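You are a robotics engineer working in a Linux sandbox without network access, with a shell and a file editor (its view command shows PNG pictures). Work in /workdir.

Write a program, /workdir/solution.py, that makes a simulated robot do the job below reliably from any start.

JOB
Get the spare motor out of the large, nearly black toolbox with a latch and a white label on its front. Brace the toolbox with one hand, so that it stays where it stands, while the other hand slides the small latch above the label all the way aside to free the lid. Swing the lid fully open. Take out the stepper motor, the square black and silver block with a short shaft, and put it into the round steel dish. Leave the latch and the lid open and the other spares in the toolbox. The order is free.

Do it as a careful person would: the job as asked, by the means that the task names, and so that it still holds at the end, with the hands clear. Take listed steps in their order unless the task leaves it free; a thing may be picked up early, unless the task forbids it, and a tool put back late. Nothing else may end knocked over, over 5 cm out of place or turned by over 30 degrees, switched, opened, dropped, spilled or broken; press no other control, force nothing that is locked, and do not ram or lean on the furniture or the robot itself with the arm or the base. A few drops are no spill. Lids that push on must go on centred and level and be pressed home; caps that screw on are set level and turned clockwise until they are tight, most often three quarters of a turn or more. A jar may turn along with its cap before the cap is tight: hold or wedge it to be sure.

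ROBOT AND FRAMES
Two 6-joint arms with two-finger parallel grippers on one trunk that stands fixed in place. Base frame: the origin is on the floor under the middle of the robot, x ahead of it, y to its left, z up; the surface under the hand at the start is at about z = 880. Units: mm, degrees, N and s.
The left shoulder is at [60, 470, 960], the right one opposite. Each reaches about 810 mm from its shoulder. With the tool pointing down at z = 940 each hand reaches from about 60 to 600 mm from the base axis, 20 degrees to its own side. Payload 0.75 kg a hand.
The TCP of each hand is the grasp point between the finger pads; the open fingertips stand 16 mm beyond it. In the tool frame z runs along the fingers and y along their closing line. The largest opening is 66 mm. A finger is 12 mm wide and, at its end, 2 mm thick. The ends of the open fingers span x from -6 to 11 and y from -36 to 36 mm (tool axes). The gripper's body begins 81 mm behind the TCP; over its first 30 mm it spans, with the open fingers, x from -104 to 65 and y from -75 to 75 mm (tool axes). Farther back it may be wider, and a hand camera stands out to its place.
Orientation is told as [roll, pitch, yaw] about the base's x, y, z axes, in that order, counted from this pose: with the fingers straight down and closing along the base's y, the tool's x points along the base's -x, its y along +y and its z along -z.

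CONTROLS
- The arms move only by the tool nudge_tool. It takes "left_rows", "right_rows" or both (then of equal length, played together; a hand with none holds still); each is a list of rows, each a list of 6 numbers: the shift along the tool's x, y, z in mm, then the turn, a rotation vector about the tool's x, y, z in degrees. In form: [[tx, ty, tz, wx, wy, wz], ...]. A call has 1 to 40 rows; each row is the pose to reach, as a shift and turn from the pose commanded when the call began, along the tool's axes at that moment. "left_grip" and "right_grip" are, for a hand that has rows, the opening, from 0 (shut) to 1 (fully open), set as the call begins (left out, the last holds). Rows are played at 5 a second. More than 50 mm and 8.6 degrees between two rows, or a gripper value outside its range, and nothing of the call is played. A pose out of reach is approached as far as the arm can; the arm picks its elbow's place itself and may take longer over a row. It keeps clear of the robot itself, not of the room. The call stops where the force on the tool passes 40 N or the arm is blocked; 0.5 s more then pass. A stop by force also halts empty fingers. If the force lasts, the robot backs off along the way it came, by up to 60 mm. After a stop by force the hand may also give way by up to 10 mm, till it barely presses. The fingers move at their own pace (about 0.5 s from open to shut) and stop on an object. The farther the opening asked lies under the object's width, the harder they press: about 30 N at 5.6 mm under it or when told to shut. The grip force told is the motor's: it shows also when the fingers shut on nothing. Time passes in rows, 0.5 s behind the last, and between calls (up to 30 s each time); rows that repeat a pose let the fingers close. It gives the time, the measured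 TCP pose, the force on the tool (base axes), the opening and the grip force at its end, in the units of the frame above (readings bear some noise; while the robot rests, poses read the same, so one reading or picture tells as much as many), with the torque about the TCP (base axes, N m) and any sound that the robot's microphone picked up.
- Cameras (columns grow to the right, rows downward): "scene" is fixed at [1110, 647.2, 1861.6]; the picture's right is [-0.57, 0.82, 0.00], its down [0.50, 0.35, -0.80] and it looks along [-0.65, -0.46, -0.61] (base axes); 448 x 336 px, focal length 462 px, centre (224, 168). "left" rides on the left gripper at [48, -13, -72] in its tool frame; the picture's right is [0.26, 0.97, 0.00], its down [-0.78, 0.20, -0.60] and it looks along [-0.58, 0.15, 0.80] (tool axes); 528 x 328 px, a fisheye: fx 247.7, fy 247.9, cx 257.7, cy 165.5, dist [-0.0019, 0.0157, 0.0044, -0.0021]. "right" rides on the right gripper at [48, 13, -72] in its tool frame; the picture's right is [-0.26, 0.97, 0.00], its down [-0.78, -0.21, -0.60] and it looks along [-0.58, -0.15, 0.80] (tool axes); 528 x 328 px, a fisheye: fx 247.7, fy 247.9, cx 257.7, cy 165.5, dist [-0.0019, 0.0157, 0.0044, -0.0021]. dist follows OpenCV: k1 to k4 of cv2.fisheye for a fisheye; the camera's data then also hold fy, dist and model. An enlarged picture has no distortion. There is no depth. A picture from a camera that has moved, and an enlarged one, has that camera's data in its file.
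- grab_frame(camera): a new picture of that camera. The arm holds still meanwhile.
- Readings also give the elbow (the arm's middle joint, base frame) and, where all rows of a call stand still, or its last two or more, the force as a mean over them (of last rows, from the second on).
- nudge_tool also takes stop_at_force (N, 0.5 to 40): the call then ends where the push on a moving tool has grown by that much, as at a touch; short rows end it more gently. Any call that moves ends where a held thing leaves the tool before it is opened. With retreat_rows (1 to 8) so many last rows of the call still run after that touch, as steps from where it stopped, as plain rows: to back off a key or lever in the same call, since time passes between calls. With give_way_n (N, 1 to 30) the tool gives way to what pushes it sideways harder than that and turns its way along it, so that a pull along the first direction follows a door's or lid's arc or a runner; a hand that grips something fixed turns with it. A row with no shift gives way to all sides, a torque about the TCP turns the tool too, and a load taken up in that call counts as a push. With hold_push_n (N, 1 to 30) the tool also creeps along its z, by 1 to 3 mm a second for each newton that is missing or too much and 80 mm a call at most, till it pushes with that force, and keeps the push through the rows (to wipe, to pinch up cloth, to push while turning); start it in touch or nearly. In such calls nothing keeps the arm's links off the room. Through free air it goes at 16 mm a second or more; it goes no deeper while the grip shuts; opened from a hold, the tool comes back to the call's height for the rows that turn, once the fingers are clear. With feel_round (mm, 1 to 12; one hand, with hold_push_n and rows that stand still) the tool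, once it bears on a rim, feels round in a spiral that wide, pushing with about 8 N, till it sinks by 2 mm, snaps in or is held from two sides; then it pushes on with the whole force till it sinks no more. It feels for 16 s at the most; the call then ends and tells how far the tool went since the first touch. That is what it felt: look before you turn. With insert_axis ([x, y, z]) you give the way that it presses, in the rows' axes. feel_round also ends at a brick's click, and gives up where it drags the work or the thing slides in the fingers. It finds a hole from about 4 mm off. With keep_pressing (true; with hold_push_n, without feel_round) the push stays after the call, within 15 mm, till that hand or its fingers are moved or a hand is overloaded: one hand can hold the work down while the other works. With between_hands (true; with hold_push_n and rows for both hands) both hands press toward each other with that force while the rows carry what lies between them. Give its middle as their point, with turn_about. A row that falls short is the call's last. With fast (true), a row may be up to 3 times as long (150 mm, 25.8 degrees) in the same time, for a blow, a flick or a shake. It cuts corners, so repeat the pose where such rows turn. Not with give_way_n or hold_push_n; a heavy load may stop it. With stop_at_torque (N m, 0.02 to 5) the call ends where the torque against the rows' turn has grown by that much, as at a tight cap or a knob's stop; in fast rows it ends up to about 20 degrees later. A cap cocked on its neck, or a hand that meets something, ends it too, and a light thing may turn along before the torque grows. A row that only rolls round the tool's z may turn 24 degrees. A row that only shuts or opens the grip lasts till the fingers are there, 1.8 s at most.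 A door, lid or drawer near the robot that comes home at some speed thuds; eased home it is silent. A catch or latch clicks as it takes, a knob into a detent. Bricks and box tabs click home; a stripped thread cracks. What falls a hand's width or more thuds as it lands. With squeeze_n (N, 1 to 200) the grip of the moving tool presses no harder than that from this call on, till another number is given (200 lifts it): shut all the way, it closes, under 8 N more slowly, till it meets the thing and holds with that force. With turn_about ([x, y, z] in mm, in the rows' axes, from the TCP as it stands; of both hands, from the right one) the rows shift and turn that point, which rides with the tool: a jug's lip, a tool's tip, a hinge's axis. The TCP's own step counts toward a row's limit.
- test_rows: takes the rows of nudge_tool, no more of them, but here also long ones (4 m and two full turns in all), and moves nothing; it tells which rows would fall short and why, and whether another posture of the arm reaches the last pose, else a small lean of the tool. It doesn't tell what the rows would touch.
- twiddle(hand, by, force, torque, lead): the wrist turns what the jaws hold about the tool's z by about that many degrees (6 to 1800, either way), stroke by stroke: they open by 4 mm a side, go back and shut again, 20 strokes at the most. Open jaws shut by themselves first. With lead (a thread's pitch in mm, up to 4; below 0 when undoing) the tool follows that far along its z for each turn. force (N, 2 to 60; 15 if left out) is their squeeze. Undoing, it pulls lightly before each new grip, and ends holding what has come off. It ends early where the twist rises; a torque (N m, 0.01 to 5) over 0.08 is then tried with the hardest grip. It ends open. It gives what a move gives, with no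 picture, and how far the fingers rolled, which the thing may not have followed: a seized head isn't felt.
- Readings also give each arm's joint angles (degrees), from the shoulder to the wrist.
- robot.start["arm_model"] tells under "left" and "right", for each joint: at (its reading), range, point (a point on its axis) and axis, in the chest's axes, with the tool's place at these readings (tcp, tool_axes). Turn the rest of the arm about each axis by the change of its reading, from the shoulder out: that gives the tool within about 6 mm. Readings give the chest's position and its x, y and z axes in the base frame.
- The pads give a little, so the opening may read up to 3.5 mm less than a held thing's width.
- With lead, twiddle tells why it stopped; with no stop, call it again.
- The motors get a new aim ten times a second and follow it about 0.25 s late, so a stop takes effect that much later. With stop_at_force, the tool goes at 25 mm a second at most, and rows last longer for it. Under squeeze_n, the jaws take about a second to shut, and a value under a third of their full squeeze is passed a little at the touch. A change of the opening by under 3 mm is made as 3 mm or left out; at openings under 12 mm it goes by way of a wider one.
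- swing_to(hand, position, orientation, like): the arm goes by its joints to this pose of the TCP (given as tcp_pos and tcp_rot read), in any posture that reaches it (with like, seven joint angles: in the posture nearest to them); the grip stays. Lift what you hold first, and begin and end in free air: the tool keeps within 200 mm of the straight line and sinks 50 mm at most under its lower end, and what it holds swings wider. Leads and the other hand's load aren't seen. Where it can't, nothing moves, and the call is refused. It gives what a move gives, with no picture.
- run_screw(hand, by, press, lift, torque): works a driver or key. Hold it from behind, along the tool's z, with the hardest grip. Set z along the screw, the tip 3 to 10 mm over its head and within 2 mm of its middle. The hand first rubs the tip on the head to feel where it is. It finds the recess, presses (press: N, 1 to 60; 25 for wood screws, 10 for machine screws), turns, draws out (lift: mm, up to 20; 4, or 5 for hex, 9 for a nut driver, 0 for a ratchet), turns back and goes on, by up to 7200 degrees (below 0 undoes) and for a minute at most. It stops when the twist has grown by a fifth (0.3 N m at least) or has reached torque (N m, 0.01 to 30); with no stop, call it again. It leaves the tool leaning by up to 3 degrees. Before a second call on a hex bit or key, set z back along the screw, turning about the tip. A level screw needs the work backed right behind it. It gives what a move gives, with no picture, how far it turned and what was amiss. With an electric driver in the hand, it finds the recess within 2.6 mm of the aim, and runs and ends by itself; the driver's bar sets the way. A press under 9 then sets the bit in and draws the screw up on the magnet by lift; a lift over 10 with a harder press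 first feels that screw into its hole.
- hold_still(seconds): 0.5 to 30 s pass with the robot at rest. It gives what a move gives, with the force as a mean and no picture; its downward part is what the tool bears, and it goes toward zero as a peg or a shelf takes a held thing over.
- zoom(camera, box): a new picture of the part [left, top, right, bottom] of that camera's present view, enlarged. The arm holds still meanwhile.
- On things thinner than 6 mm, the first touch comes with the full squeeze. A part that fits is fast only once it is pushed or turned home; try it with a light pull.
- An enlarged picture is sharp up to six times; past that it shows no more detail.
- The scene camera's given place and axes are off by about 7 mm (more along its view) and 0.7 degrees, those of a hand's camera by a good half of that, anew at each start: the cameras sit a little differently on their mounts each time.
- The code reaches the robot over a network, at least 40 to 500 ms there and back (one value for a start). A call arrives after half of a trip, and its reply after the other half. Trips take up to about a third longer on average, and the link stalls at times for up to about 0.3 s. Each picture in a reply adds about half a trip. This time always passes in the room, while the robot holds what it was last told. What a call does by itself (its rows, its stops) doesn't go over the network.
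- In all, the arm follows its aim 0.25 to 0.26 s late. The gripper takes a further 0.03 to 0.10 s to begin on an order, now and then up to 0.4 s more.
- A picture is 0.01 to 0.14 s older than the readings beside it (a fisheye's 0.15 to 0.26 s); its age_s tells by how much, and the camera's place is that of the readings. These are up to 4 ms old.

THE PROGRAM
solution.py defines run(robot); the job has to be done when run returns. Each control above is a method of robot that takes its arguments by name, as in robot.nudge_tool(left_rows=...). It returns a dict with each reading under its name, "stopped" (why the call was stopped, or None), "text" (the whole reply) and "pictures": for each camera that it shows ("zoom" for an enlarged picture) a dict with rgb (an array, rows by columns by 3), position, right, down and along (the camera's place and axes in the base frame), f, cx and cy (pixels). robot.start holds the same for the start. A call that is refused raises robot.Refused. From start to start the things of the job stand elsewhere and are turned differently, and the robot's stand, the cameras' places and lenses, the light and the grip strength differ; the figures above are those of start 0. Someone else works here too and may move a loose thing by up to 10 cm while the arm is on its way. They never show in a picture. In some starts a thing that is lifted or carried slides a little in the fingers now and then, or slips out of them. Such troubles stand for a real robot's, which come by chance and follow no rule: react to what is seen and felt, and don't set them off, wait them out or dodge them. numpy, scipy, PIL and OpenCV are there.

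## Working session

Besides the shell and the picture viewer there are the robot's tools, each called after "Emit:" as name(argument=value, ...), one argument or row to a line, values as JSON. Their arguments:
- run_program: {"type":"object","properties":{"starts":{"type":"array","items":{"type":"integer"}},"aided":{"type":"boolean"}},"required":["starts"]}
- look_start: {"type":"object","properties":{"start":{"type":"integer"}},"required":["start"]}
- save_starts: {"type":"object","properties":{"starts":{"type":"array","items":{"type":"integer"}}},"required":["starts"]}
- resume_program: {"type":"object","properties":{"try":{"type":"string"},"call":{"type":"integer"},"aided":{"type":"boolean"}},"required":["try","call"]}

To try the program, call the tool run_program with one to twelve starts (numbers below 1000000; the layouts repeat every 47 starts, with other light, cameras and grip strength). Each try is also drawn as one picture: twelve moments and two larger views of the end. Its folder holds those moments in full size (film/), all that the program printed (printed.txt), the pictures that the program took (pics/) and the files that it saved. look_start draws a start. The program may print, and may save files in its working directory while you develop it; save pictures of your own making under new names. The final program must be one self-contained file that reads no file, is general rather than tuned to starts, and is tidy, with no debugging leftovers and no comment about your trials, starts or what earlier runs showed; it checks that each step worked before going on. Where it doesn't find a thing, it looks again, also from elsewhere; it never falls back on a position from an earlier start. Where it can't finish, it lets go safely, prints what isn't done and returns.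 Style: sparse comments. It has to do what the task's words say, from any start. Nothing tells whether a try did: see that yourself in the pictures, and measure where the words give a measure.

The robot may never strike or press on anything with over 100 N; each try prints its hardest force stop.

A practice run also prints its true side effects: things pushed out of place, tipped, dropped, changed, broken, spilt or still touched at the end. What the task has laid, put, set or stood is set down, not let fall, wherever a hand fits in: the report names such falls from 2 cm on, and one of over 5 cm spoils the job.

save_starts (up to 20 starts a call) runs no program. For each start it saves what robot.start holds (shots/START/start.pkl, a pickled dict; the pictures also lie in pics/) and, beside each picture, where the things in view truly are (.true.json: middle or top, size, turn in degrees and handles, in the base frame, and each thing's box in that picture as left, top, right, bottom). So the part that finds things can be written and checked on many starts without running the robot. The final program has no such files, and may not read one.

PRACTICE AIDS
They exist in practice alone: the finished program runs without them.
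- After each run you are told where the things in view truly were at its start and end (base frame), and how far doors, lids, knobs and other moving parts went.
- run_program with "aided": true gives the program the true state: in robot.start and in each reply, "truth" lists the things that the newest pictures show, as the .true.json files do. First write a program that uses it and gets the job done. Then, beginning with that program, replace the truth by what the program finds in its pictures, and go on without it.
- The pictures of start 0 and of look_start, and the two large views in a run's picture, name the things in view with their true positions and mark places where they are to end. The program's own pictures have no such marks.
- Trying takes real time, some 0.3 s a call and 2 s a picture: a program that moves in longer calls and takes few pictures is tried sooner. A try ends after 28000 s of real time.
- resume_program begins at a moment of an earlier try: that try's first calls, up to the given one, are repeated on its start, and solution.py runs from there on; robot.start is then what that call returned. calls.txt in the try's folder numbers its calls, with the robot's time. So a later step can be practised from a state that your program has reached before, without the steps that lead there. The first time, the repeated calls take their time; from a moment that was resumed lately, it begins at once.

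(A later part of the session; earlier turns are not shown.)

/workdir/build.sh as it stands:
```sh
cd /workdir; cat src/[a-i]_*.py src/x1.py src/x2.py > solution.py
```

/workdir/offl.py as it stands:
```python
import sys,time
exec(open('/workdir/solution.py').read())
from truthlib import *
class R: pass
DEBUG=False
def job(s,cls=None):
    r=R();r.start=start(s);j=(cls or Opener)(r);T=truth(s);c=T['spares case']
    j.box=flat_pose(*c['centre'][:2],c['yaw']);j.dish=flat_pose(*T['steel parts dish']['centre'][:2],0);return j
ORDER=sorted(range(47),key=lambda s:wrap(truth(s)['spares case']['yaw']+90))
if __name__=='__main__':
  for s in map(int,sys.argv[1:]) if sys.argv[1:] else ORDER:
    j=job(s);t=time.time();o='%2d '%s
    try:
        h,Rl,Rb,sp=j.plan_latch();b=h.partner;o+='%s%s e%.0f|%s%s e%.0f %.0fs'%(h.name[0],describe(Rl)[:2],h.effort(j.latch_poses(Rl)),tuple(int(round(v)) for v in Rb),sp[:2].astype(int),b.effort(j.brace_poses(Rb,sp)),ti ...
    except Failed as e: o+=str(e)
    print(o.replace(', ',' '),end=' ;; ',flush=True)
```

Emit:
run_program(
  starts=[611,612,613,614,615,616,617,618,619,620,621,622],
  aided=false,
)

```text
start 611: the program ran to its end; ended at 193 s after 120 calls; force stops 0; side effects: none; picture: runs/051_start611/film.png
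truly, at the start (base frame, mm): spares case middle [454.0, -78.0, 924.0], turned -74.0 degrees; spares case latch middle [386.0, -98.0, 965.0], slid to 0.0 (shut 0.0, open 26.0); spares case lid middle [456.0, -77.0, 977.0], turned to -0.0 degrees (shut 0.0, open 96.0); steel parts dish middle [320.0, 214.0, 901.0], turned -56.0 degrees; glass wash jar middle [540.0, 520.0, 925.0], turned -90.0 degrees; frame corner middle [551.0, 289.0, 889.0], turned -90.0 degrees; wire brush middle [540.0, 740.0, 900.0], turned -87.0 degrees
truly, at the end (base frame, mm): spares case middle [456.0, -78.0, 924.0], turned -74.0 degrees; spares case latch middle [395.0, -122.0, 965.0], slid to 26.0 (shut 0.0, open 26.0); spares case lid middle [538.0, -54.0, 1034.0], turned to 96.0 degrees (shut 0.0, open 96.0); stepper motor middle [322.0, 211.0, 923.0], turned -66.0 degrees; steel parts dish middle [320.0, 214.0, 901.0], turned -56.0 degrees; glass wash jar middle [540.0, 520.0, 925.0], turned -90.0 degrees; frame corner screw middle [520.0, 311.0, 902.0], turned to -0.0 degrees (shut 0.0, open 1440.0); frame corner middle [551.0, 289.0, 889.0], turned -90.0 degrees; wire brush middle [540.0, 740.0, 900.0], turned -87.0 degrees
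truly, parts that move: spares case latch slides from 0 (shut) to 26 (open) mm: 0 at the start, 0 to 26 on the way, 26 at the end; spares case lid turns from 0 (shut) to 96 (open) degrees: -0 at the start, -0 to 96 on the way, 96 at the end; frame corner screw turns from 0 (shut) to 1440 (open) degrees: -0 at the start, -0 to -0 on the way, -0 at the end; left belt tension knob turns from 0 (shut) to 180 (open) degrees: 180 at the start, 180 to 180 on the way, 180 at the end; side camera turns from -40 (shut) to 40 (open) degrees: -0 at the start, -0 to -0 on the way, -0 at the end
Done: the toolbox is open and the motor is in the dish.

start 612: the program ran to its end; ended at 467 s after 246 calls; force stops 2, the hardest at 40 N; side effects: none; picture: runs/051_start612/film.png
truly, at the start (base frame, mm): spares case middle [512.0, -112.0, 924.0], turned 0.0 degrees; spares case latch middle [512.0, -183.0, 965.0], slid to 0.0 (shut 0.0, open 26.0); spares case lid middle [512.0, -110.0, 977.0], turned to -0.0 degrees (shut 0.0, open 96.0); steel parts dish middle [473.0, 213.0, 901.0], turned -2.0 degrees; glass wash jar middle [540.0, 470.0, 925.0], turned -90.0 degrees; wire brush middle [540.0, 690.0, 900.0], turned -87.0 degrees; frame corner middle [607.0, 300.0, 889.0], turned -90.0 degrees; empty spool middle [655.0, 535.0, 903.0], turned -82.0 degrees
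truly, at the end (base frame, mm): spares case middle [513.0, -106.0, 924.0], turned 2.0 degrees; spares case latch middle [541.0, -176.0, 965.0], slid to 26.0 (shut 0.0, open 26.0); spares case lid middle [510.0, -20.0, 1034.0], turned to 96.0 degrees (shut 0.0, open 96.0); stepper motor middle [476.0, 215.0, 923.0], turned 78.0 degrees; steel parts dish middle [473.0, 213.0, 901.0], turned -2.0 degrees; glass wash jar middle [540.0, 470.0, 925.0], turned -90.0 degrees; wire brush middle [540.0, 690.0, 900.0], turned -87.0 degrees; frame corner screw middle [576.0, 322.0, 902.0], turned to 0.0 degrees (shut 0.0, open 1440.0); frame corner middle [607.0, 300.0, 889.0], turned -90.0 degrees; empty spool middle [655.0, 535.0, 903.0], turned -82.0 degrees; printer door middle [743.0, -471.0, 1053.0], turned to 57.1 degrees (shut 0.0, open 100.0)
truly, parts that move: spares case latch slides from 0 (shut) to 26 (open) mm: 0 at the start, 0 to 26 on the way, 26 at the end; spares case lid turns from 0 (shut) to 96 (open) degrees: -0 at the start, -0 to 96 on the way, 96 at the end; frame corner screw turns from 0 (shut) to 1440 (open) degrees: 0 at the start, 0 to 0 on the way, 0 at the end; printer door turns from 0 (shut) to 100 (open) degrees: 57.1 at the start, 57.1 to 57.1 on the way, 57.1 at the end; printer menu dial turns from 0 (shut) to 240 (open) degrees: 0 at the start, 0 to 0 on the way, 0 at the end; side camera turns from -40 (shut) to 40 (open) degrees: -0 at the start, -0 to -0 on the way, -0 at the end; filament dryer dial turns from 0 (shut) to 180 (open) degrees: 0 at the start, 0 to 0 on the way, 0 at the end; filament dryer lid turns from 0 (shut) to 105 (open) degrees: -0 at the start, -0 to -0 on the way, -0 at the end
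Setback: stopped in row 4 (right hand): the held thing left the tool; the commanded pose is now the measured one
Setback: the motor is not in the fingers
Done: the toolbox is open and the motor is in the dish.

start 613: the program ran to its end; ended at 624 s after 460 calls; force stops 4, the hardest at 40 N; side effects: none; picture: runs/051_start613/film.png
truly, at the start (base frame, mm): spares case middle [439.0, -57.0, 924.0], turned 19.0 degrees; spares case latch middle [462.0, -124.0, 965.0], slid to 0.0 (shut 0.0, open 26.0); spares case lid middle [438.0, -55.0, 977.0], turned to -0.0 degrees (shut 0.0, open 96.0); steel parts dish middle [288.0, 200.0, 901.0], turned -92.0 degrees; frame corner middle [440.0, 300.0, 889.0], turned -90.0 degrees; glass wash jar middle [540.0, 470.0, 925.0], turned -90.0 degrees; wire brush middle [540.0, 690.0, 900.0], turned -87.0 degrees; empty spool middle [655.0, 535.0, 903.0], turned -82.0 degrees
truly, at the end (base frame, mm): spares case middle [459.0, -42.0, 924.0], turned 32.0 degrees; spares case latch middle [518.0, -89.0, 965.0], slid to 25.1 (shut 0.0, open 26.0); spares case lid middle [414.0, 30.0, 1034.0], turned to 96.0 degrees (shut 0.0, open 96.0); stepper motor middle [284.0, 204.0, 923.0], turned 48.0 degrees; steel parts dish middle [288.0, 200.0, 901.0], turned -92.0 degrees; frame corner screw middle [409.0, 322.0, 902.0], turned to -0.0 degrees (shut 0.0, open 1440.0); frame corner middle [440.0, 300.0, 889.0], turned -90.0 degrees; glass wash jar middle [540.0, 470.0, 925.0], turned -90.0 degrees; wire brush middle [540.0, 690.0, 900.0], turned -87.0 degrees; empty spool middle [655.0, 535.0, 903.0], turned -82.0 degrees
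truly, parts that move: spares case latch slides from 0 (shut) to 26 (open) mm: 0 at the start, 0 to 25.1 on the way, 25.1 at the end; spares case lid turns from 0 (shut) to 96 (open) degrees: -0 at the start, -0 to 96 on the way, 96 at the end; frame corner screw turns from 0 (shut) to 1440 (open) degrees: -0 at the start, -0 to -0 on the way, -0 at the end; printer door turns from 0 (shut) to 100 (open) degrees: 57.1 at the start, 57.1 to 57.1 on the way, 57.1 at the end; printer menu dial turns from 0 (shut) to 240 (open) degrees: 0 at the start, 0 to 0 on the way, 0 at the end; left belt tension knob turns from 0 (shut) to 180 (open) degrees: 180 at the start, 180 to 180 on the way, 180 at the end; side camera turns from -40 (shut) to 40 (open) degrees: -0 at the start, -0 to -0 on the way, -0 at the end; filament dryer dial turns from 0 (shut) to 180 (open) degrees: 0 at the start, 0 to 0 on the way, 0 at the end
Setback: a thing is no longer where it was
Setback: the motor is not where it was
Done: the toolbox is open and the motor is in the dish.

start 614: the program ran to its end; ended at 252 s after 160 calls; force stops 0; side effects: none; picture: runs/051_start614/film.png
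truly, at the start (base frame, mm): spares case middle [579.0, -120.0, 924.0], turned -42.0 degrees; spares case lid middle [581.0, -118.0, 977.0], turned to -0.0 degrees (shut 0.0, open 96.0); steel parts dish middle [426.0, 245.0, 901.0], turned 25.0 degrees; glass wash jar middle [590.0, 520.0, 925.0], turned -90.0 degrees
truly, at the end (base frame, mm): spares case middle [581.0, -118.0, 924.0], turned -41.0 degrees; spares case latch middle [555.0, -188.0, 965.0], slid to 26.0 (shut 0.0, open 26.0); spares case lid middle [637.0, -54.0, 1034.0], turned to 94.8 degrees (shut 0.0, open 96.0); stepper motor middle [436.0, 247.0, 923.0], turned 15.0 degrees; steel parts dish middle [426.0, 245.0, 901.0], turned 25.0 degrees; glass wash jar middle [590.0, 520.0, 925.0], turned -90.0 degrees; frame corner screw middle [570.0, 220.0, 902.0], turned to -0.0 degrees (shut 0.0, open 1440.0)
truly, parts that move: spares case lid turns from 0 (shut) to 96 (open) degrees: -0 at the start, -0 to 94.8 on the way, 94.8 at the end; spares case latch slides from 0 (shut) to 26 (open) mm: 0 at the start, 0 to 26 on the way, 26 at the end; frame corner screw turns from 0 (shut) to 1440 (open) degrees: -0 at the start, -0 to -0 on the way, -0 at the end; printer door turns from 0 (shut) to 100 (open) degrees: 57.1 at the start, 57.1 to 57.1 on the way, 57.1 at the end; printer menu dial turns from 0 (shut) to 240 (open) degrees: 0 at the start, 0 to 0 on the way, 0 at the end; left belt tension knob turns from 0 (shut) to 180 (open) degrees: 180 at the start, 180 to 180 on the way, 180 at the end; side camera turns from -40 (shut) to 40 (open) degrees: -0 at the start, -0 to -0 on the way, -0 at the end; filament dryer dial turns from 0 (shut) to 180 (open) degrees: 0 at the start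, 0 to 0 on the way, 0 at the end
Done: the toolbox is open and the motor is in the dish.

start 615: the program ran to its end; ended at 239 s after 128 calls; force stops 0; side effects: none; picture: runs/051_start615/film.png
truly, at the start (base frame, mm): spares case middle [374.0, -75.0, 924.0], turned -72.0 degrees; spares case latch middle [307.0, -97.0, 965.0], slid to 0.0 (shut 0.0, open 26.0); spares case lid middle [376.0, -74.0, 977.0], turned to -0.0 degrees (shut 0.0, open 96.0); steel parts dish middle [329.0, 223.0, 901.0], turned -158.0 degrees; glass wash jar middle [540.0, 420.0, 925.0], turned -90.0 degrees; wire brush middle [540.0, 640.0, 900.0], turned -87.0 degrees; frame corner screw middle [552.0, 272.0, 902.0], turned to 0.0 degrees (shut 0.0, open 1440.0); frame corner middle [583.0, 250.0, 889.0], turned -90.0 degrees; empty spool middle [655.0, 485.0, 903.0], turned -82.0 degrees
truly, at the end (base frame, mm): spares case middle [376.0, -74.0, 924.0], turned -71.0 degrees; spares case latch middle [317.0, -121.0, 965.0], slid to 26.0 (shut 0.0, open 26.0); spares case lid middle [457.0, -47.0, 1034.0], turned to 95.3 degrees (shut 0.0, open 96.0); stepper motor middle [328.0, 217.0, 923.0], turned -41.0 degrees; steel parts dish middle [329.0, 223.0, 901.0], turned -158.0 degrees; glass wash jar middle [540.0, 420.0, 925.0], turned -90.0 degrees; wire brush middle [540.0, 640.0, 900.0], turned -87.0 degrees; frame corner screw middle [552.0, 272.0, 902.0], turned to 0.0 degrees (shut 0.0, open 1440.0); frame corner middle [583.0, 250.0, 889.0], turned -90.0 degrees; empty spool middle [655.0, 485.0, 903.0], turned -82.0 degrees
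truly, parts that move: spares case latch slides from 0 (shut) to 26 (open) mm: 0 at the start, 0 to 26 on the way, 26 at the end; spares case lid turns from 0 (shut) to 96 (open) degrees: -0 at the start, -0 to 95.3 on the way, 95.3 at the end; frame corner screw turns from 0 (shut) to 1440 (open) degrees: 0 at the start, 0 to 0 on the way, 0 at the end; filament dryer dial turns from 0 (shut) to 180 (open) degrees: 0 at the start, 0 to 0 on the way, 0 at the end
Done: the toolbox is open and the motor is in the dish.

start 616: the program ran to its end; ended at 372 s after 201 calls; force stops 1, the hardest at 40 N; side effects: none; picture: runs/051_start616/film.png
truly, at the start (base frame, mm): spares case middle [541.0, -82.0, 924.0], turned -99.0 degrees; spares case latch middle [471.0, -71.0, 965.0], slid to 0.0 (shut 0.0, open 26.0); spares case lid middle [544.0, -82.0, 977.0], turned to -0.0 degrees (shut 0.0, open 96.0); steel parts dish middle [418.0, 209.0, 901.0], turned -64.0 degrees; glass wash jar middle [590.0, 470.0, 925.0], turned -90.0 degrees; wire brush middle [590.0, 690.0, 900.0], turned -87.0 degrees
truly, at the end (base frame, mm): spares case middle [542.0, -81.0, 924.0], turned -97.0 degrees; spares case latch middle [468.0, -99.0, 965.0], slid to 26.0 (shut 0.0, open 26.0); spares case lid middle [627.0, -91.0, 1034.0], turned to 96.0 degrees (shut 0.0, open 96.0); stepper motor middle [425.0, 212.0, 923.0], turned -92.0 degrees; steel parts dish middle [418.0, 209.0, 901.0], turned -64.0 degrees; glass wash jar middle [590.0, 470.0, 925.0], turned -90.0 degrees; wire brush middle [590.0, 690.0, 900.0], turned -87.0 degrees
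truly, parts that move: spares case latch slides from 0 (shut) to 26 (open) mm: 0 at the start, 0 to 26 on the way, 26 at the end; spares case lid turns from 0 (shut) to 96 (open) degrees: -0 at the start, -0 to 96 on the way, 96 at the end; frame corner screw turns from 0 (shut) to 1440 (open) degrees: 0 at the start, 0 to 0 on the way, 0 at the end; filament dryer dial turns from 0 (shut) to 180 (open) degrees: 0 at the start, 0 to 0 on the way, 0 at the end; left belt tension knob turns from 0 (shut) to 180 (open) degrees: 180 at the start, 180 to 180 on the way, 180 at the end; side camera turns from -40 (shut) to 40 (open) degrees: -0 at the start, -0 to -0 on the way, -0 at the end
Setback: the dish is not where it was
Setback: the motor is not where it was
Done: the toolbox is open and the motor is in the dish.

start 617: the program ran to its end; ended at 239 s after 131 calls; force stops 0; side effects: none; picture: runs/051_start617/film.png
truly, at the start (base frame, mm): spares case middle [505.0, -157.0, 924.0], turned -44.0 degrees; spares case latch middle [456.0, -208.0, 965.0], slid to 0.0 (shut 0.0, open 26.0); spares case lid middle [507.0, -155.0, 977.0], turned to -0.0 degrees (shut 0.0, open 96.0); steel parts dish middle [359.0, 109.0, 901.0], turned -84.0 degrees; glass wash jar middle [590.0, 520.0, 925.0], turned -90.0 degrees; frame corner middle [601.0, 283.0, 889.0], turned -90.0 degrees
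truly, at the end (base frame, mm): spares case middle [507.0, -154.0, 924.0], turned -43.0 degrees; spares case lid middle [564.0, -93.0, 1034.0], turned to 94.0 degrees (shut 0.0, open 96.0); stepper motor middle [363.0, 111.0, 923.0], turned -119.0 degrees; steel parts dish middle [359.0, 109.0, 901.0], turned -84.0 degrees; glass wash jar middle [590.0, 520.0, 925.0], turned -90.0 degrees; frame corner middle [601.0, 283.0, 889.0], turned -90.0 degrees
truly, parts that move: spares case latch slides from 0 (shut) to 26 (open) mm: 0 at the start, 0 to 26 on the way, 26 at the end; spares case lid turns from 0 (shut) to 96 (open) degrees: -0 at the start, -0 to 94 on the way, 94 at the end; frame corner screw turns from 0 (shut) to 1440 (open) degrees: -0 at the start, -0 to -0 on the way, -0 at the end; printer door turns from 0 (shut) to 100 (open) degrees: 57.1 at the start, 57.1 to 57.1 on the way, 57.1 at the end; printer menu dial turns from 0 (shut) to 240 (open) degrees: 0 at the start, 0 to 0 on the way, 0 at the end
Done: the toolbox is open and the motor is in the dish.

start 618: the program ran to its end; ended at 230 s after 138 calls; force stops 0; side effects: none; picture: runs/051_start618/film.png
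truly, at the start (base frame, mm): spares case middle [363.0, -60.0, 924.0], turned -131.0 degrees; spares case latch middle [309.0, -13.0, 965.0], slid to 0.0 (shut 0.0, open 26.0); spares case lid middle [365.0, -61.0, 977.0], turned to -0.0 degrees (shut 0.0, open 96.0); steel parts dish middle [319.0, 266.0, 901.0], turned -38.0 degrees; glass wash jar middle [540.0, 520.0, 925.0], turned -90.0 degrees; frame corner middle [551.0, 229.0, 889.0], turned -90.0 degrees; wire brush middle [540.0, 740.0, 900.0], turned -87.0 degrees
truly, at the end (base frame, mm): spares case middle [370.0, -65.0, 924.0], turned -132.0 degrees; spares case latch middle [299.0, -37.0, 965.0], slid to 26.0 (shut 0.0, open 26.0); spares case lid middle [434.0, -122.0, 1034.0], turned to 96.0 degrees (shut 0.0, open 96.0); stepper motor middle [320.0, 262.0, 923.0], turned -118.0 degrees; steel parts dish middle [319.0, 266.0, 901.0], turned -38.0 degrees; glass wash jar middle [540.0, 520.0, 925.0], turned -90.0 degrees; frame corner screw middle [520.0, 251.0, 902.0], turned to -0.0 degrees (shut 0.0, open 1440.0); frame corner middle [551.0, 229.0, 889.0], turned -90.0 degrees; wire brush middle [540.0, 740.0, 900.0], turned -87.0 degrees; empty spool middle [655.0, 585.0, 903.0], turned -82.0 degrees
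truly, parts that move: spares case latch slides from 0 (shut) to 26 (open) mm: 0 at the start, 0 to 26 on the way, 26 at the end; spares case lid turns from 0 (shut) to 96 (open) degrees: -0 at the start, -0 to 96 on the way, 96 at the end; frame corner screw turns from 0 (shut) to 1440 (open) degrees: -0 at the start, -0 to -0 on the way, -0 at the end; left belt tension knob turns from 0 (shut) to 180 (open) degrees: 180 at the start, 180 to 180 on the way, 180 at the end; side camera turns from -40 (shut) to 40 (open) degrees: -0 at the start, -0 to -0 on the way, -0 at the end
Done: the toolbox is open and the motor is in the dish.

start 619: the program ran to its end; ended at 223 s after 129 calls; force stops 0; side effects: none; picture: runs/051_start619/film.png
truly, at the start (base frame, mm): spares case middle [461.0, -37.0, 924.0], turned -92.0 degrees; spares case latch middle [391.0, -35.0, 965.0], slid to 0.0 (shut 0.0, open 26.0); spares case lid middle [464.0, -37.0, 977.0], turned to -0.0 degrees (shut 0.0, open 96.0); steel parts dish middle [517.0, 283.0, 901.0], turned -165.0 degrees; glass wash jar middle [540.0, 470.0, 925.0], turned -90.0 degrees; wire brush middle [540.0, 690.0, 900.0], turned -87.0 degrees; empty spool middle [655.0, 535.0, 903.0], turned -82.0 degrees
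truly, at the end (base frame, mm): spares case middle [466.0, -39.0, 924.0], turned -93.0 degrees; spares case latch middle [394.0, -61.0, 965.0], slid to 26.0 (shut 0.0, open 26.0); spares case lid middle [552.0, -43.0, 1034.0], turned to 96.0 degrees (shut 0.0, open 96.0); stepper motor middle [513.0, 281.0, 923.0], turned -25.0 degrees; steel parts dish middle [517.0, 283.0, 901.0], turned -164.0 degrees; glass wash jar middle [540.0, 470.0, 925.0], turned -90.0 degrees; wire brush middle [540.0, 690.0, 900.0], turned -87.0 degrees; empty spool middle [655.0, 535.0, 903.0], turned -82.0 degrees
truly, parts that move: spares case latch slides from 0 (shut) to 26 (open) mm: 0 at the start, 0 to 26 on the way, 26 at the end; spares case lid turns from 0 (shut) to 96 (open) degrees: -0 at the start, -0 to 96 on the way, 96 at the end; filament dryer dial turns from 0 (shut) to 180 (open) degrees: 0 at the start, 0 to 0 on the way, 0 at the end; frame corner screw turns from 0 (shut) to 1440 (open) degrees: 0 at the start, 0 to 0 on the way, 0 at the end; filament dryer lid turns from 0 (shut) to 105 (open) degrees: -0 at the start, -0 to -0 on the way, -0 at the end
Done: the toolbox is open and the motor is in the dish.

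start 620: the program ran to its end; ended at 257 s after 144 calls; force stops 0; side effects: none; picture: runs/051_start620/film.png
truly, at the start (base frame, mm): spares case middle [499.0, -89.0, 924.0], turned -91.0 degrees; spares case latch middle [428.0, -88.0, 965.0], slid to 0.0 (shut 0.0, open 26.0); spares case lid middle [502.0, -89.0, 977.0], turned to -0.0 degrees (shut 0.0, open 96.0); steel parts dish middle [466.0, 303.0, 901.0], turned -125.0 degrees; glass wash jar middle [590.0, 570.0, 925.0], turned -90.0 degrees; frame corner middle [654.0, 400.0, 889.0], turned -90.0 degrees
truly, at the end (base frame, mm): spares case middle [501.0, -88.0, 924.0], turned -90.0 degrees; spares case latch middle [430.0, -114.0, 965.0], slid to 26.0 (shut 0.0, open 26.0); spares case lid middle [586.0, -88.0, 1034.0], turned to 95.3 degrees (shut 0.0, open 96.0); stepper motor middle [469.0, 303.0, 923.0], turned -111.0 degrees; steel parts dish middle [466.0, 303.0, 901.0], turned -125.0 degrees; glass wash jar middle [590.0, 570.0, 925.0], turned -90.0 degrees; frame corner screw middle [623.0, 422.0, 902.0], turned to 0.0 degrees (shut 0.0, open 1440.0); frame corner middle [654.0, 400.0, 889.0], turned -90.0 degrees
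truly, parts that move: spares case latch slides from 0 (shut) to 26 (open) mm: 0 at the start, 0 to 26 on the way, 26 at the end; spares case lid turns from 0 (shut) to 96 (open) degrees: -0 at the start, -0 to 95.3 on the way, 95.3 at the end; frame corner screw turns from 0 (shut) to 1440 (open) degrees: 0 at the start, 0 to 0 on the way, 0 at the end; left belt tension knob turns from 0 (shut) to 180 (open) degrees: 180 at the start, 180 to 180 on the way, 180 at the end; printer door turns from 0 (shut) to 100 (open) degrees: 57.1 at the start, 57.1 to 57.1 on the way, 57.1 at the end; filament dryer dial turns from 0 (shut) to 180 (open) degrees: 0 at the start, 0 to 0 on the way, 0 at the end; top bench drawer unit drawer slides from 0 (shut) to 455 (open) mm: 0 at the start, 0 to 0 on the way, 0 at the end
Done: the toolbox is open and the motor is in the dish.

start 621: the program ran to its end; ended at 253 s after 156 calls; force stops 0; side effects: none; picture: runs/051_start621/film.png
truly, at the start (base frame, mm): spares case middle [499.0, -124.0, 924.0], turned -103.0 degrees; spares case latch middle [430.0, -109.0, 965.0], slid to 0.0 (shut 0.0, open 26.0); spares case lid middle [502.0, -125.0, 977.0], turned to -0.0 degrees (shut 0.0, open 96.0); steel parts dish middle [473.0, 413.0, 901.0], turned 67.0 degrees; glass wash jar middle [590.0, 570.0, 925.0], turned -90.0 degrees; frame corner middle [635.0, 400.0, 889.0], turned -90.0 degrees
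truly, at the end (base frame, mm): spares case middle [500.0, -124.0, 924.0], turned -103.0 degrees; spares case latch middle [425.0, -134.0, 965.0], slid to 26.0 (shut 0.0, open 26.0); spares case lid middle [584.0, -143.0, 1034.0], turned to 96.0 degrees (shut 0.0, open 96.0); stepper motor middle [474.0, 408.0, 923.0], turned -105.0 degrees; steel parts dish middle [473.0, 413.0, 901.0], turned 67.0 degrees; glass wash jar middle [590.0, 570.0, 925.0], turned -90.0 degrees; frame corner screw middle [604.0, 422.0, 902.0], turned to 0.0 degrees (shut 0.0, open 1440.0); frame corner middle [635.0, 400.0, 889.0], turned -90.0 degrees
truly, parts that move: spares case latch slides from 0 (shut) to 26 (open) mm: 0 at the start, 0 to 26 on the way, 26 at the end; spares case lid turns from 0 (shut) to 96 (open) degrees: -0 at the start, -0 to 96 on the way, 96 at the end; frame corner screw turns from 0 (shut) to 1440 (open) degrees: 0 at the start, 0 to 0 on the way, 0 at the end; printer door turns from 0 (shut) to 100 (open) degrees: 57.1 at the start, 57.1 to 57.1 on the way, 57.1 at the end; left belt tension knob turns from 0 (shut) to 180 (open) degrees: 180 at the start, 180 to 180 on the way, 180 at the end; side camera turns from -40 (shut) to 40 (open) degrees: -0 at the start, -0 to -0 on the way, -0 at the end; filament dryer dial turns from 0 (shut) to 180 (open) degrees: 0 at the start, 0 to 0 on the way, 0 at the end; filament dryer lid turns from 0 (shut) to 105 (open) degrees: -0 at the start, -0 to -0 on the way, -0 at the end
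Done: the toolbox is open and the motor is in the dish.

start 622: the program ran to its end; ended at 421 s after 196 calls; force stops 1, the hardest at 40 N; side effects: none; picture: runs/051_start622/film.png
truly, at the start (base frame, mm): spares case middle [417.0, -170.0, 924.0], turned -65.0 degrees; spares case latch middle [352.0, -199.0, 965.0], slid to 0.0 (shut 0.0, open 26.0); spares case lid middle [419.0, -168.0, 977.0], turned to -0.0 degrees (shut 0.0, open 96.0); steel parts dish middle [441.0, 266.0, 901.0], turned -147.0 degrees; frame corner middle [601.0, 313.0, 889.0], turned -90.0 degrees; glass wash jar middle [590.0, 670.0, 925.0], turned -90.0 degrees
truly, at the end (base frame, mm): spares case middle [419.0, -167.0, 924.0], turned -66.0 degrees; spares case latch middle [364.0, -219.0, 965.0], slid to 26.0 (shut 0.0, open 26.0); spares case lid middle [498.0, -132.0, 1034.0], turned to 96.0 degrees (shut 0.0, open 96.0); stepper motor middle [452.0, 265.0, 923.0], turned -53.0 degrees; steel parts dish middle [441.0, 266.0, 901.0], turned -147.0 degrees; frame corner middle [601.0, 313.0, 889.0], turned -90.0 degrees; small blower housing middle [387.0, -147.0, 888.0], turned -74.0 degrees; glass wash jar middle [590.0, 670.0, 925.0], turned -90.0 degrees
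truly, parts that move: spares case latch slides from 0 (shut) to 26 (open) mm: 0 at the start, 0 to 26 on the way, 26 at the end; spares case lid turns from 0 (shut) to 96 (open) degrees: -0 at the start, -0 to 96 on the way, 96 at the end; frame corner screw turns from 0 (shut) to 1440 (open) degrees: -0 at the start, -0 to -0 on the way, -0 at the end; printer door turns from 0 (shut) to 100 (open) degrees: 57.1 at the start, 57.1 to 57.1 on the way, 57.1 at the end; filament dryer dial turns from 0 (shut) to 180 (open) degrees: 0 at the start, 0 to 0 on the way, 0 at the end
Setback: the motor is not where it was
Setback: the motor is not in the fingers
Done: the toolbox is open and the motor is in the dish.
```

View /workdir/runs/051_start613/film.png

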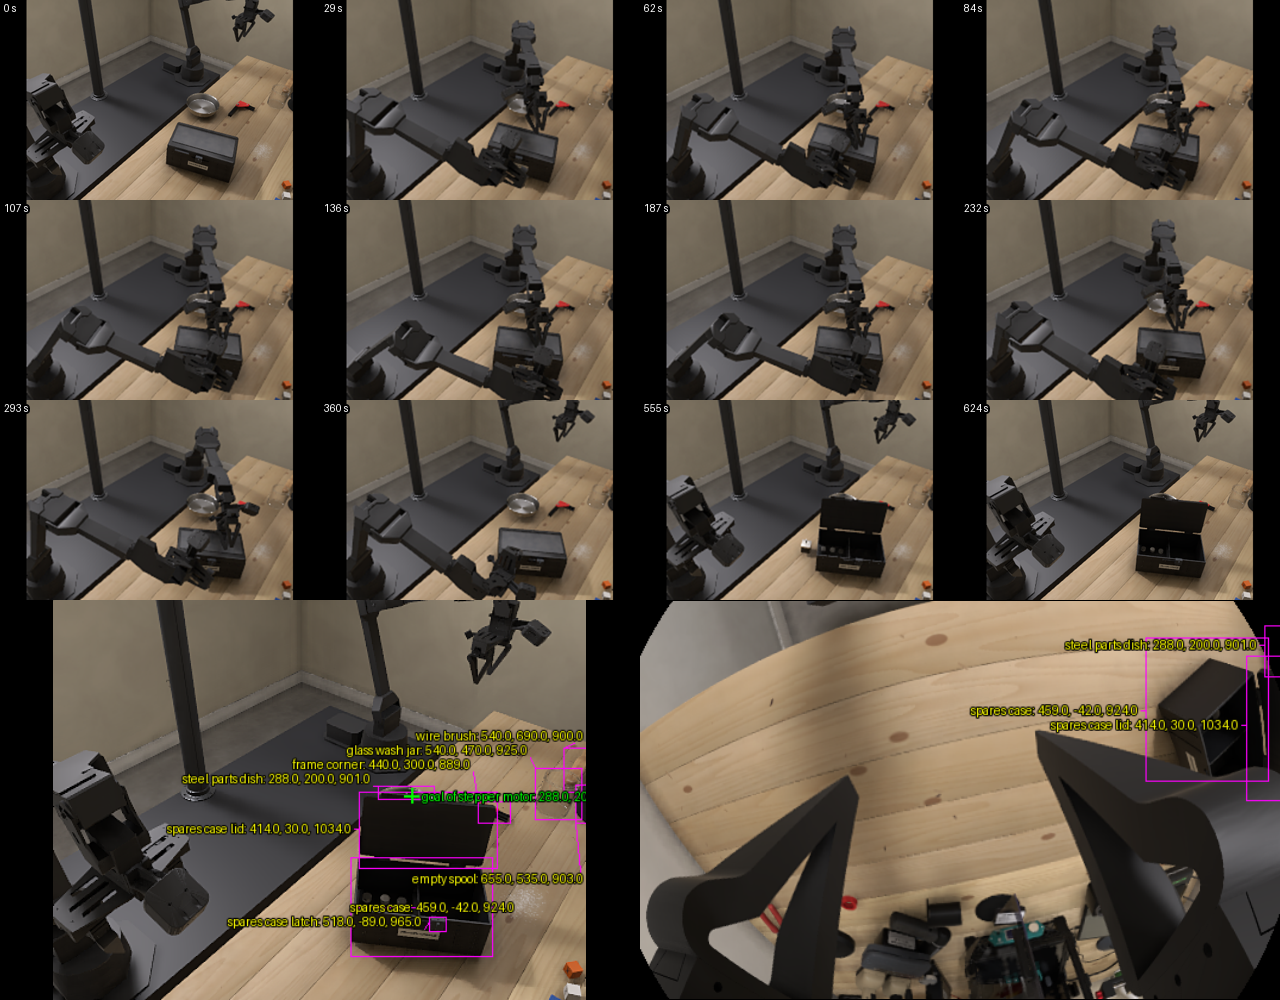

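```bash
cd /workdir; ls runs/051_start613; cut -c1-200 runs/051_start613/calls.txt | sed -n 20,140p
```

```text
calls.txt
film
film.png
pics
printed.txt
solution.py
20 32.2 s nudge_tool
21 33.0 s nudge_tool
22 33.8 s nudge_tool
23 34.8 s nudge_tool
24 35.8 s nudge_tool
25 36.8 s nudge_tool
26 37.8 s nudge_tool
27 37.9 s zoom
28 39.2 s nudge_tool
29 40.1 s nudge_tool
30 40.9 s nudge_tool
31 41.9 s nudge_tool
32 42.7 s nudge_tool
33 43.9 s nudge_tool
34 44.7 s nudge_tool
35 45.5 s nudge_tool
36 46.3 s nudge_tool
37 47.1 s nudge_tool
38 47.9 s nudge_tool
39 48.7 s nudge_tool
40 49.5 s nudge_tool
41 50.3 s nudge_tool
42 51.1 s nudge_tool
43 52.3 s nudge_tool
44 53.3 s nudge_tool
45 54.3 s nudge_tool
46 55.3 s nudge_tool
47 57.0 s nudge_tool
48 58.2 s nudge_tool
49 58.3 s zoom
50 59.6 s nudge_tool
51 60.8 s nudge_tool
52 61.6 s nudge_tool
53 62.4 s nudge_tool
54 63.2 s nudge_tool
55 64.4 s nudge_tool
56 65.2 s nudge_tool
57 66.0 s nudge_tool
58 66.8 s nudge_tool
59 67.6 s nudge_tool
60 68.4 s nudge_tool
61 69.2 s nudge_tool
62 70.0 s nudge_tool
63 70.8 s nudge_tool
64 71.6 s nudge_tool
65 72.4 s nudge_tool
66 73.2 s nudge_tool
67 74.0 s nudge_tool
68 74.8 s nudge_tool
69 75.6 s nudge_tool
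70 76.4 s nudge_tool
71 77.2 s nudge_tool
72 78.0 s nudge_tool
73 78.8 s nudge_tool
74 79.9 s nudge_tool
75 80.9 s nudge_tool
76 82.0 s nudge_tool
77 83.3 s nudge_tool
78 84.3 s nudge_tool
79 85.3 s nudge_tool
80 86.3 s nudge_tool
81 88.1 s nudge_tool
82 89.3 s nudge_tool
83 89.4 s zoom
84 90.7 s nudge_tool
85 91.7 s nudge_tool
86 92.6 s nudge_tool
87 93.4 s nudge_tool
88 94.2 s nudge_tool
89 95.4 s nudge_tool
90 96.3 s nudge_tool
91 97.1 s nudge_tool
92 97.9 s nudge_tool
93 98.7 s nudge_tool
94 99.5 s nudge_tool
95 100.3 s nudge_tool
96 101.1 s nudge_tool
97 101.9 s nudge_tool
98 102.7 s nudge_tool
99 103.5 s nudge_tool
100 104.3 s nudge_tool
101 105.2 s nudge_tool
102 105.9 s nudge_tool
103 106.9 s nudge_tool
104 107.7 s nudge_tool
105 108.5 s nudge_tool
106 109.3 s nudge_tool
107 110.1 s nudge_tool
108 111.1 s nudge_tool
109 111.9 s nudge_tool
110 113.7 s nudge_tool
111 115.2 s nudge_tool
112 115.3 s zoom
113 116.8 s nudge_tool
114 117.8 s nudge_tool
115 118.5 s nudge_tool
116 119.3 s nudge_tool
117 120.2 s nudge_tool
118 121.6 s nudge_tool
119 122.4 s nudge_tool
120 123.3 s nudge_tool
121 124.1 s nudge_tool
122 124.9 s nudge_tool
123 125.7 s nudge_tool
124 126.5 s nudge_tool
125 127.3 s nudge_tool
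126 128.1 s nudge_tool
127 128.9 s nudge_tool
128 129.7 s nudge_tool
129 130.5 s nudge_tool
130 131.3 s nudge_tool
131 132.1 s nudge_tool
132 132.9 s nudge_tool
133 133.7 s nudge_tool
134 135.5 s nudge_tool
135 137.0 s nudge_tool
136 137.1 s zoom
137 138.4 s nudge_tool
138 139.4 s nudge_tool
139 140.2 s nudge_tool
140 141.0 s nudge_tool
```

```bash
cd /workdir && sh build.sh && cat src/y6.py && cat src/y6.py >> solution.py; cat t69.py | head -30
```

```text
def step(self):
    if self.unlatched: self.setbacks=99
    else: old(self)
old=Job.step;Job.step=step;SETBACKS=1
import glob,re,numpy as np
rows=[]
for f in sorted(glob.glob('runs/04?_start*/out.txt')):
    s=open(f).read();st=int(re.search(r'start(\d+)',f)[1])
    m=re.findall(r'^   latch (\S+) \S+ \S+ F(\S+) r(\d+)',s,re.M)
    if not m: continue
    A=np.array(m,float);n=s.count('latch start');pl=re.search(r'^latch (\w)\w+ \((.*?)\)',s,re.M)
    mid=A[(A[:,0]>6)&(A[:,0]<20)]
    rows.append((st%47,st,pl[1],n,A[:,2].max(),np.median(mid[:,1]) if len(mid) else -1,np.median(mid[:,2]) if len(mid) else -1,s.count('not all the way')))
for r in sorted(rows):
    if r[4]>=33 or r[3]>1: print('L%d s%d %s n%d rmax%d F%.0f r%.0f fail%d'%r,end=' | ')
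print(len(rows));print(np.percentile([r[5] for r in rows],[10,50,75,90,100]))
```

Emit:
run_program(
  starts=[613],
  aided=true,
)

```text
start 613: the program ran to its end; ended at 97 s after 80 calls; force stops 0; side effects: none; picture: runs/052_start613/film.png
truly, at the start (base frame, mm): spares case middle [439.0, -57.0, 924.0], turned 19.0 degrees; spares case latch middle [462.0, -124.0, 965.0], slid to 0.0 (shut 0.0, open 26.0); spares case lid middle [438.0, -55.0, 977.0], turned to -0.0 degrees (shut 0.0, open 96.0); steel parts dish middle [288.0, 200.0, 901.0], turned -92.0 degrees; frame corner middle [440.0, 300.0, 889.0], turned -90.0 degrees; glass wash jar middle [540.0, 470.0, 925.0], turned -90.0 degrees; wire brush middle [540.0, 690.0, 900.0], turned -87.0 degrees; empty spool middle [655.0, 535.0, 903.0], turned -82.0 degrees
truly, at the end (base frame, mm): spares case middle [442.0, -56.0, 924.0], turned 20.0 degrees; spares case latch middle [491.0, -113.0, 965.0], slid to 26.0 (shut 0.0, open 26.0); spares case lid middle [441.0, -53.0, 977.0], turned to -0.0 degrees (shut 0.0, open 96.0); steel parts dish middle [288.0, 200.0, 901.0], turned -92.0 degrees; frame corner middle [440.0, 300.0, 889.0], turned -90.0 degrees; glass wash jar middle [540.0, 470.0, 925.0], turned -90.0 degrees; wire brush middle [540.0, 690.0, 900.0], turned -87.0 degrees; empty spool middle [655.0, 535.0, 903.0], turned -82.0 degrees
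truly, parts that move: spares case latch slides from 0 (shut) to 26 (open) mm: 0 at the start, 0 to 26 on the way, 26 at the end; spares case lid turns from 0 (shut) to 96 (open) degrees: -0 at the start, -0 to -0 on the way, -0 at the end; frame corner screw turns from 0 (shut) to 1440 (open) degrees: -0 at the start, -0 to -0 on the way, -0 at the end; printer door turns from 0 (shut) to 100 (open) degrees: 57.1 at the start, 57.1 to 57.1 on the way, 57.1 at the end; printer menu dial turns from 0 (shut) to 240 (open) degrees: 0 at the start, 0 to 0 on the way, 0 at the end; left belt tension knob turns from 0 (shut) to 180 (open) degrees: 180 at the start, 180 to 180 on the way, 180 at the end; side camera turns from -40 (shut) to 40 (open) degrees: -0 at the start, -0 to -0 on the way, -0 at the end
Not done: the lid is not fully open; the motor is not in the dish
```

```bash
cd /workdir && sed -n '/== latch/,$p' runs/052_start613/out.txt; python3 t69.py
```

```text
== latch
latch right (71, 37, 0) brace [-69.  36.  90.] [ 50 -32 105]
  anchor right [7.8 5.4 9.2] [ 4.3 -1.4 -0.6] 13 5
  outline 0.82
  anchor left [6.3 3.3 0.1] [ 0.1 -1.2 -2.1] 7 2
  brace [-69.  36.  90.] [ 50 -32 105]
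  anchor right [ 0.4 -1.8 -0. ] [0.  0.7 0.2] 14 4
   bear 28 54 [ 5.4 -2.8 25.9] [-0.5  0.5 -0.8] T -0 -1 0 L0.0
  anchor right [-0.4  2.9 -1. ] [-0.3 -0.   0.4] 14 4
  offset 0.5 T -0 -1 0 L0.0
== latched
  latch start [ -8.1 -73.5  84.7] 0.2 0.92
   latch -5.6 -73.6 85.1 F0.1 r19 brace -0.2 0.3 -0.1 c3.0 p28 r26 T 0 0 0 L0.0
   latch -3.7 -73.1 85.7 F0.2 r19 brace -0.2 0.3 -0.1 c3.0 p28 r25 T 0 0 0 L0.0
   latch -2.4 -73.1 86.1 F0.3 r18 brace -0.3 0.3 -0.1 c3.0 p28 r26 T 0 0 0 L0.0
   latch -1.6 -73.1 85.1 F0.5 r21 brace -0.3 0.4 -0.1 c3.0 p28 r26 T 0 0 0 L0.0
   latch -1.5 -73.1 84.6 F0.9 r19 brace -0.3 0.4 -0.1 c3.0 p28 r25 T 0 0 0 L0.0
   latch -1.4 -73.1 84.6 F1.9 r23 brace -0.2 0.4 -0.1 c3.0 p28 r26 T 0 0 0 L0.0
   latch -1.2 -73.0 84.6 F3.2 r21 brace -0.1 0.4 -0.2 c3.0 p28 r27 T 0 0 0 L0.0
   latch -0.8 -73.2 84.7 F4.5 r21 brace -0.1 0.5 -0.2 c3.0 p28 r26 T 0 0 0 L0.0
   latch -0.6 -73.2 84.6 F5.8 r22 brace 0.0 0.6 -0.2 c3.0 p28 r23 T 0 0 0 L0.1
   latch -0.5 -73.1 84.6 F6.9 r25 brace 0.2 0.6 -0.2 c3.0 p28 r24 T 0 0 0 L0.1
   latch 0.5 -73.0 84.5 F7.5 r24 brace 1.0 0.9 -0.4 c3.0 p28 r24 T 0 0 0 L0.1
   latch 0.9 -72.9 84.5 F8.2 r30 brace 1.2 1.1 -0.4 c3.0 p28 r24 T 1 -0 0 L0.2
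   latch 1.5 -72.8 84.7 F9.1 r32 brace 1.6 1.3 -0.3 c3.0 p28 r25 T 1 -0 0 L0.2
   latch 3.0 -72.7 84.4 F9.1 r33 brace 2.6 1.5 -0.4 c3.0 p28 r24 T 2 0 1 L0.3
   latch 3.7 -72.8 84.6 F10.0 r31 brace 3.1 1.7 -0.4 c5.6 p28 r27 T 2 0 1 L0.5
   latch 4.3 -72.6 84.6 F10.7 r32 brace 3.2 2.0 -0.4 c5.6 p28 r28 T 2 0 1 L1.1
   latch 5.1 -72.6 84.6 F11.1 r32 brace 3.2 2.0 -0.4 c5.6 p28 r28 T 2 0 1 L1.7
   latch 7.3 -72.5 84.8 F10.9 r34 brace 3.4 2.0 -0.4 c5.6 p28 r27 T 2 0 1 L3.8
   latch 9.3 -72.5 84.7 F10.8 r34 brace 3.4 2.0 -0.4 c5.6 p28 r28 T 2 0 1 L5.8
   latch 11.2 -72.3 84.4 F10.7 r34 brace 3.3 2.0 -0.4 c5.6 p28 r28 T 2 0 1 L7.3
   latch 12.6 -72.1 84.8 F11.0 r34 brace 3.4 2.1 -0.4 c5.6 p28 r27 T 2 0 1 L8.8
   latch 14.3 -72.2 84.6 F11.4 r34 brace 3.4 2.1 -0.4 c5.6 p28 r27 T 2 0 1 L10.3
   latch 17.0 -71.9 84.7 F11.6 r34 brace 3.4 2.2 -0.4 c5.6 p28 r27 T 3 -0 1 L12.8
   latch 18.5 -72.1 84.7 F11.8 r33 brace 3.5 2.1 -0.4 c5.6 p28 r27 T 3 -0 1 L14.2
   latch 19.6 -72.1 84.9 F12.1 r34 brace 3.6 2.2 -0.4 c5.6 p28 r28 T 3 -0 1 L15.3
   latch 21.6 -71.8 84.8 F12.1 r35 brace 3.6 2.2 -0.4 c5.6 p28 r26 T 3 -0 1 L17.5
   latch 23.7 -71.6 84.8 F12.2 r35 brace 3.7 2.2 -0.4 c5.6 p28 r27 T 3 -0 1 L19.2
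   latch 26.7 -71.7 84.8 F11.9 r36 brace 3.7 2.2 -0.4 c5.6 p28 r27 T 3 -0 1 L22.0
   latch 28.9 -71.4 84.9 F12.0 r36 brace 3.7 2.3 -0.4 c5.6 p28 r26 T 3 -0 1 L24.1
   latch 29.9 -71.3 85.0 F13.0 r36 brace 3.8 2.3 -0.4 c5.6 p28 r26 T 3 -0 1 L25.1
   latch 31.1 -71.3 84.9 F13.9 r32 brace 3.7 2.4 -0.3 c7.7 p28 r30 T 3 -0 1 L26.0
  anchor right [-3.3 -1.7 -0.6] [ 0.  -0.  -1.5] 11 4
  offset 26.25 T 3 -0 1 L26.0
== latched
Not done: the lid is not fully open; the motor is not in the dish
L0 s141 r n1 rmax33 F13 r25 fail0 | L0 s470 r n1 rmax33 F14 r24 fail0 | L1 s189 r n13 rmax38 F8 r25 fail3 | L1 s330 r n1 rmax33 F13 r26 fail0 | L2 s190 r n1 rmax35 F4 r25 fail0 | L2 s237 r n1 rmax38 F5 r29 fail0 | L2 s378 r n1 rmax33 F9 r29 fail0 | L2 s472 r n1 rmax35 F7 r31 fail0 | L4 s145 r n1 rmax39 F13 r31 fail0 | L5 s146 r n3 rmax37 F14 r33 fail0 | L5 s193 r n1 rmax35 F11 r27 fail0 | L7 s477 l n1 rmax38 F14 r24 fail0 | L8 s478 r n1 rmax38 F15 r29 fail0 | L12 s482 r n1 rmax37 F12 r28 fail0 | L15 s485 l n1 rmax37 F6 r33 fail0 | L19 s489 l n1 rmax34 F13 r30 fail0 | L21 s491 l n1 rmax37 F16 r32 fail0 | L22 s492 l n1 rmax35 F7 r32 fail0 | L23 s493 r n1 rmax37 F12 r28 fail0 | L24 s259 l n1 rmax38 F7 r34 fail0 | L24 s494 l n1 rmax33 F7 r25 fail0 | L25 s213 r n2 rmax33 F13 r31 fail0 | L29 s405 r n1 rmax33 F15 r30 fail0 | L30 s500 r n1 rmax33 F12 r30 fail0 | L32 s502 r n1 rmax33 F17 r24 fail0 | L35 s505 r n1 rmax34 F10 r28 fail0 | L38 s179 r n16 rmax39 F0 r26 fail4 | L38 s226 r n1 rmax37 F7 r32 fail0 | L38 s273 r n3 rmax37 F0 r24 fail1 | L38 s320 r n2 rmax36 F9 r30 fail0 | L38 s414 r n2 rmax37 F5 r34 fail0 | L38 s508 r n6 rmax39 F4 r21 fail1 | L38 s508 r n18 rmax39 F8 r38 fail3 | L39 s321 l n1 rmax33 F15 r29 fail0 | L39 s509 l n1 rmax33 F18 r24 fail0 | L39 s509 l n1 rmax33 F19 r30 fail0 | L45 s139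 r n1 rmax36 F13 r28 fail0 | L45 s186 r n4 rmax31 F10 r29 fail0 | L45 s421 r n1 rmax34 F12 r32 fail0 | L46 s516 r n1 rmax34 F15 r30 fail0 | 96
[ 5.25   9.2   13.225 15.25  18.75 ]
```

```bash
cd /workdir && cat offc.py; sed -n '/def push_latch/,/def work_latch/p' runs/049_start508/solution.py | head -30; ls runs | tail -30 | tr '\n' ' '
```

```text
exec(open('offl.py').read().split("if __name__")[0])
class V:
    woody=None
    def at(s,w,p,u): return np.ones(p.shape[:-1])
for s in map(int,sys.argv[1:]) if sys.argv[1:] else ORDER:
    j=job(s,Fetcher);j.lid=96;j.motor=j.box@flat_pose(-84,-21,6,39);j.views=[V()]
    jar=truth(s).get('glass wash jar');j.table_edge=jar['centre'][0]-330 if jar else 210
    print(s,end=' ')
    try:
      for leg in range(2):
        t0=time.time();g,L=j.plan_pick();t0=time.time()-t0;h=g.hand;print("[%.0fs roll %d]"%(t0,gap(L[1],j.pick_poses(g)[0])[1]),end="");P=j.pick_poses(g)
        for k in j.hands: k.q=PARKED.copy();k.reading=k.fk(k.q);k.opening=OPEN;k.cargo=k.cargo[:0]
        h.q=h.posture(P[-1]);h.reading=h.fk(h.q);h.opening=0.;h.cargo=apply(g.held,MOTOR_HULL);j.grasp=g
        try: T=j.plan_put(g,j.dish_spots());o='D';goal=g.raised(T,85*Z)
        except Failed: T=j.plan_put(g,j.bare_spots(g)[:120]);o='T%d,%d'%tuple(T[:2,3]);goal=g.raised(T,75*Z)
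        out=[];h.drive=lambda path,load=None:out.extend(path);go=j.go;fb=[]
        j.go=lambda *a,**k:(fb.append(1),go(*a,**k))
        t=time.time();j.carry(goal);t=time.time()-t;j.go=go
        M=np.array([apply(h.fk(q)@g.held,MOTOR_MIDDLE) for q in out]);r=[h.clearance(q,j.obstacles(h)) for q in out]
        print(h.name[0],int(g.opening),g.dip,o,'GO' if fb else '','n%d z%d e%d r%d %.0fs'%(len(out),M[:,2].max()-898,M[:,0].min()-j.table_edge,min(r[3:]),t),end='; ',flush=True)
        if o=='D': break
        m=T@g.held;j.motor=flat_pose(*m[:2,3],yaw_of(m),916);j.grasp=None;j.relays+=1;h.cargo=h.cargo[:0]
    except Failed as e: print(e,end='')
    print()
    def push_latch(self, hand, R, brace, offset, deeper):
        """Push the thumb ridge in short steps, harder as needed, until the latch is at its end; the bracing hand pushes back.
        The hand swivels so that the elbow stays still: its friction would use up much of the force limit."""
        along, start, tip = self.box[:3, 0], offset - RIDGE_HALF, latch_tip(R)[1]

        def at(x, out=0.0, span=None):
            return hand.swivelled(self.on_latch(R, x, out), tip, span or hand.span(hand.tool))

        widest = max(hand.span(self.on_latch(R, x)) for x in (start - 15, LATCH_TRAVEL))
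        hand.move(at(start - 23, 16, widest))
        hand.settle(at(start - 21, 6, widest), 2.0, 6)
        hand.lead[2] = 0
        for back in (17, 13, 9):
            hand.move(at(start - back, 5.5), pace=5)
        idle = hand.felt(tip, along)
        hand.move(at(start - 6, 1 - deeper), pace=2, load=0)
        softness = 1000 * np.radians(hand.give(hand.q, tip) @ along) @ hand.levers(hand.q, tip) @ along
        step = np.clip(1.8 * softness, 1.1, 2.2)
        place, push, sliding, stuck = apply(inv(self.box) @ hand.tool, tip), 0.0, [], 0
        if DEBUG: print('  latch start', place.round(1), round(idle, 1), round(softness, 2))
        for _ in range(70):
            hand.move(at(place[0] + step, -deeper), pace=20, load=hand.give(hand.q, tip) @ along * (push + 0.3))
            before, place = place, apply(inv(self.box) @ hand.tool, tip)
            push = max(0.1, hand.felt(tip, along) - idle)
            if not brace.holds() or place[0] < start - 18:
                break
            brace.meet(push)
            if DEBUG: print('   latch %.1f %.1f %.1f F%.1f r%.0f e%.1f' % (*place, push, np.linalg.norm(hand.force), hand.q[2]), 'brace %.1f %.1f %.1f' % tuple(brace.drift() @ self.box[:3, :3]), 'c%.1f p%.0f r%.0f' % (brace.counter, brace.press, np.linalg.norm(brace.hand.force)), true_box())
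            stuck = stuck + 1 if place[0] - before[0] < 0.4 * step else 0
            beyond = place[0] - brace.drift() @ along - (LATCH_TRAVEL - RIDGE_HALF)
048_start495 048_start506 048_start507 048_start508 048_start509 048_start510 048_start511 048_start512 048_start514 048_start516 049_start485 049_start502 049_start508 049_start509 050_start179 050_start508 051_start611 051_start612 051_start613 051_start614 051_start615 051_start616 051_start617 051_start618 051_start619 051_start620 051_start621 051_start622 052_start613 sub495 
```

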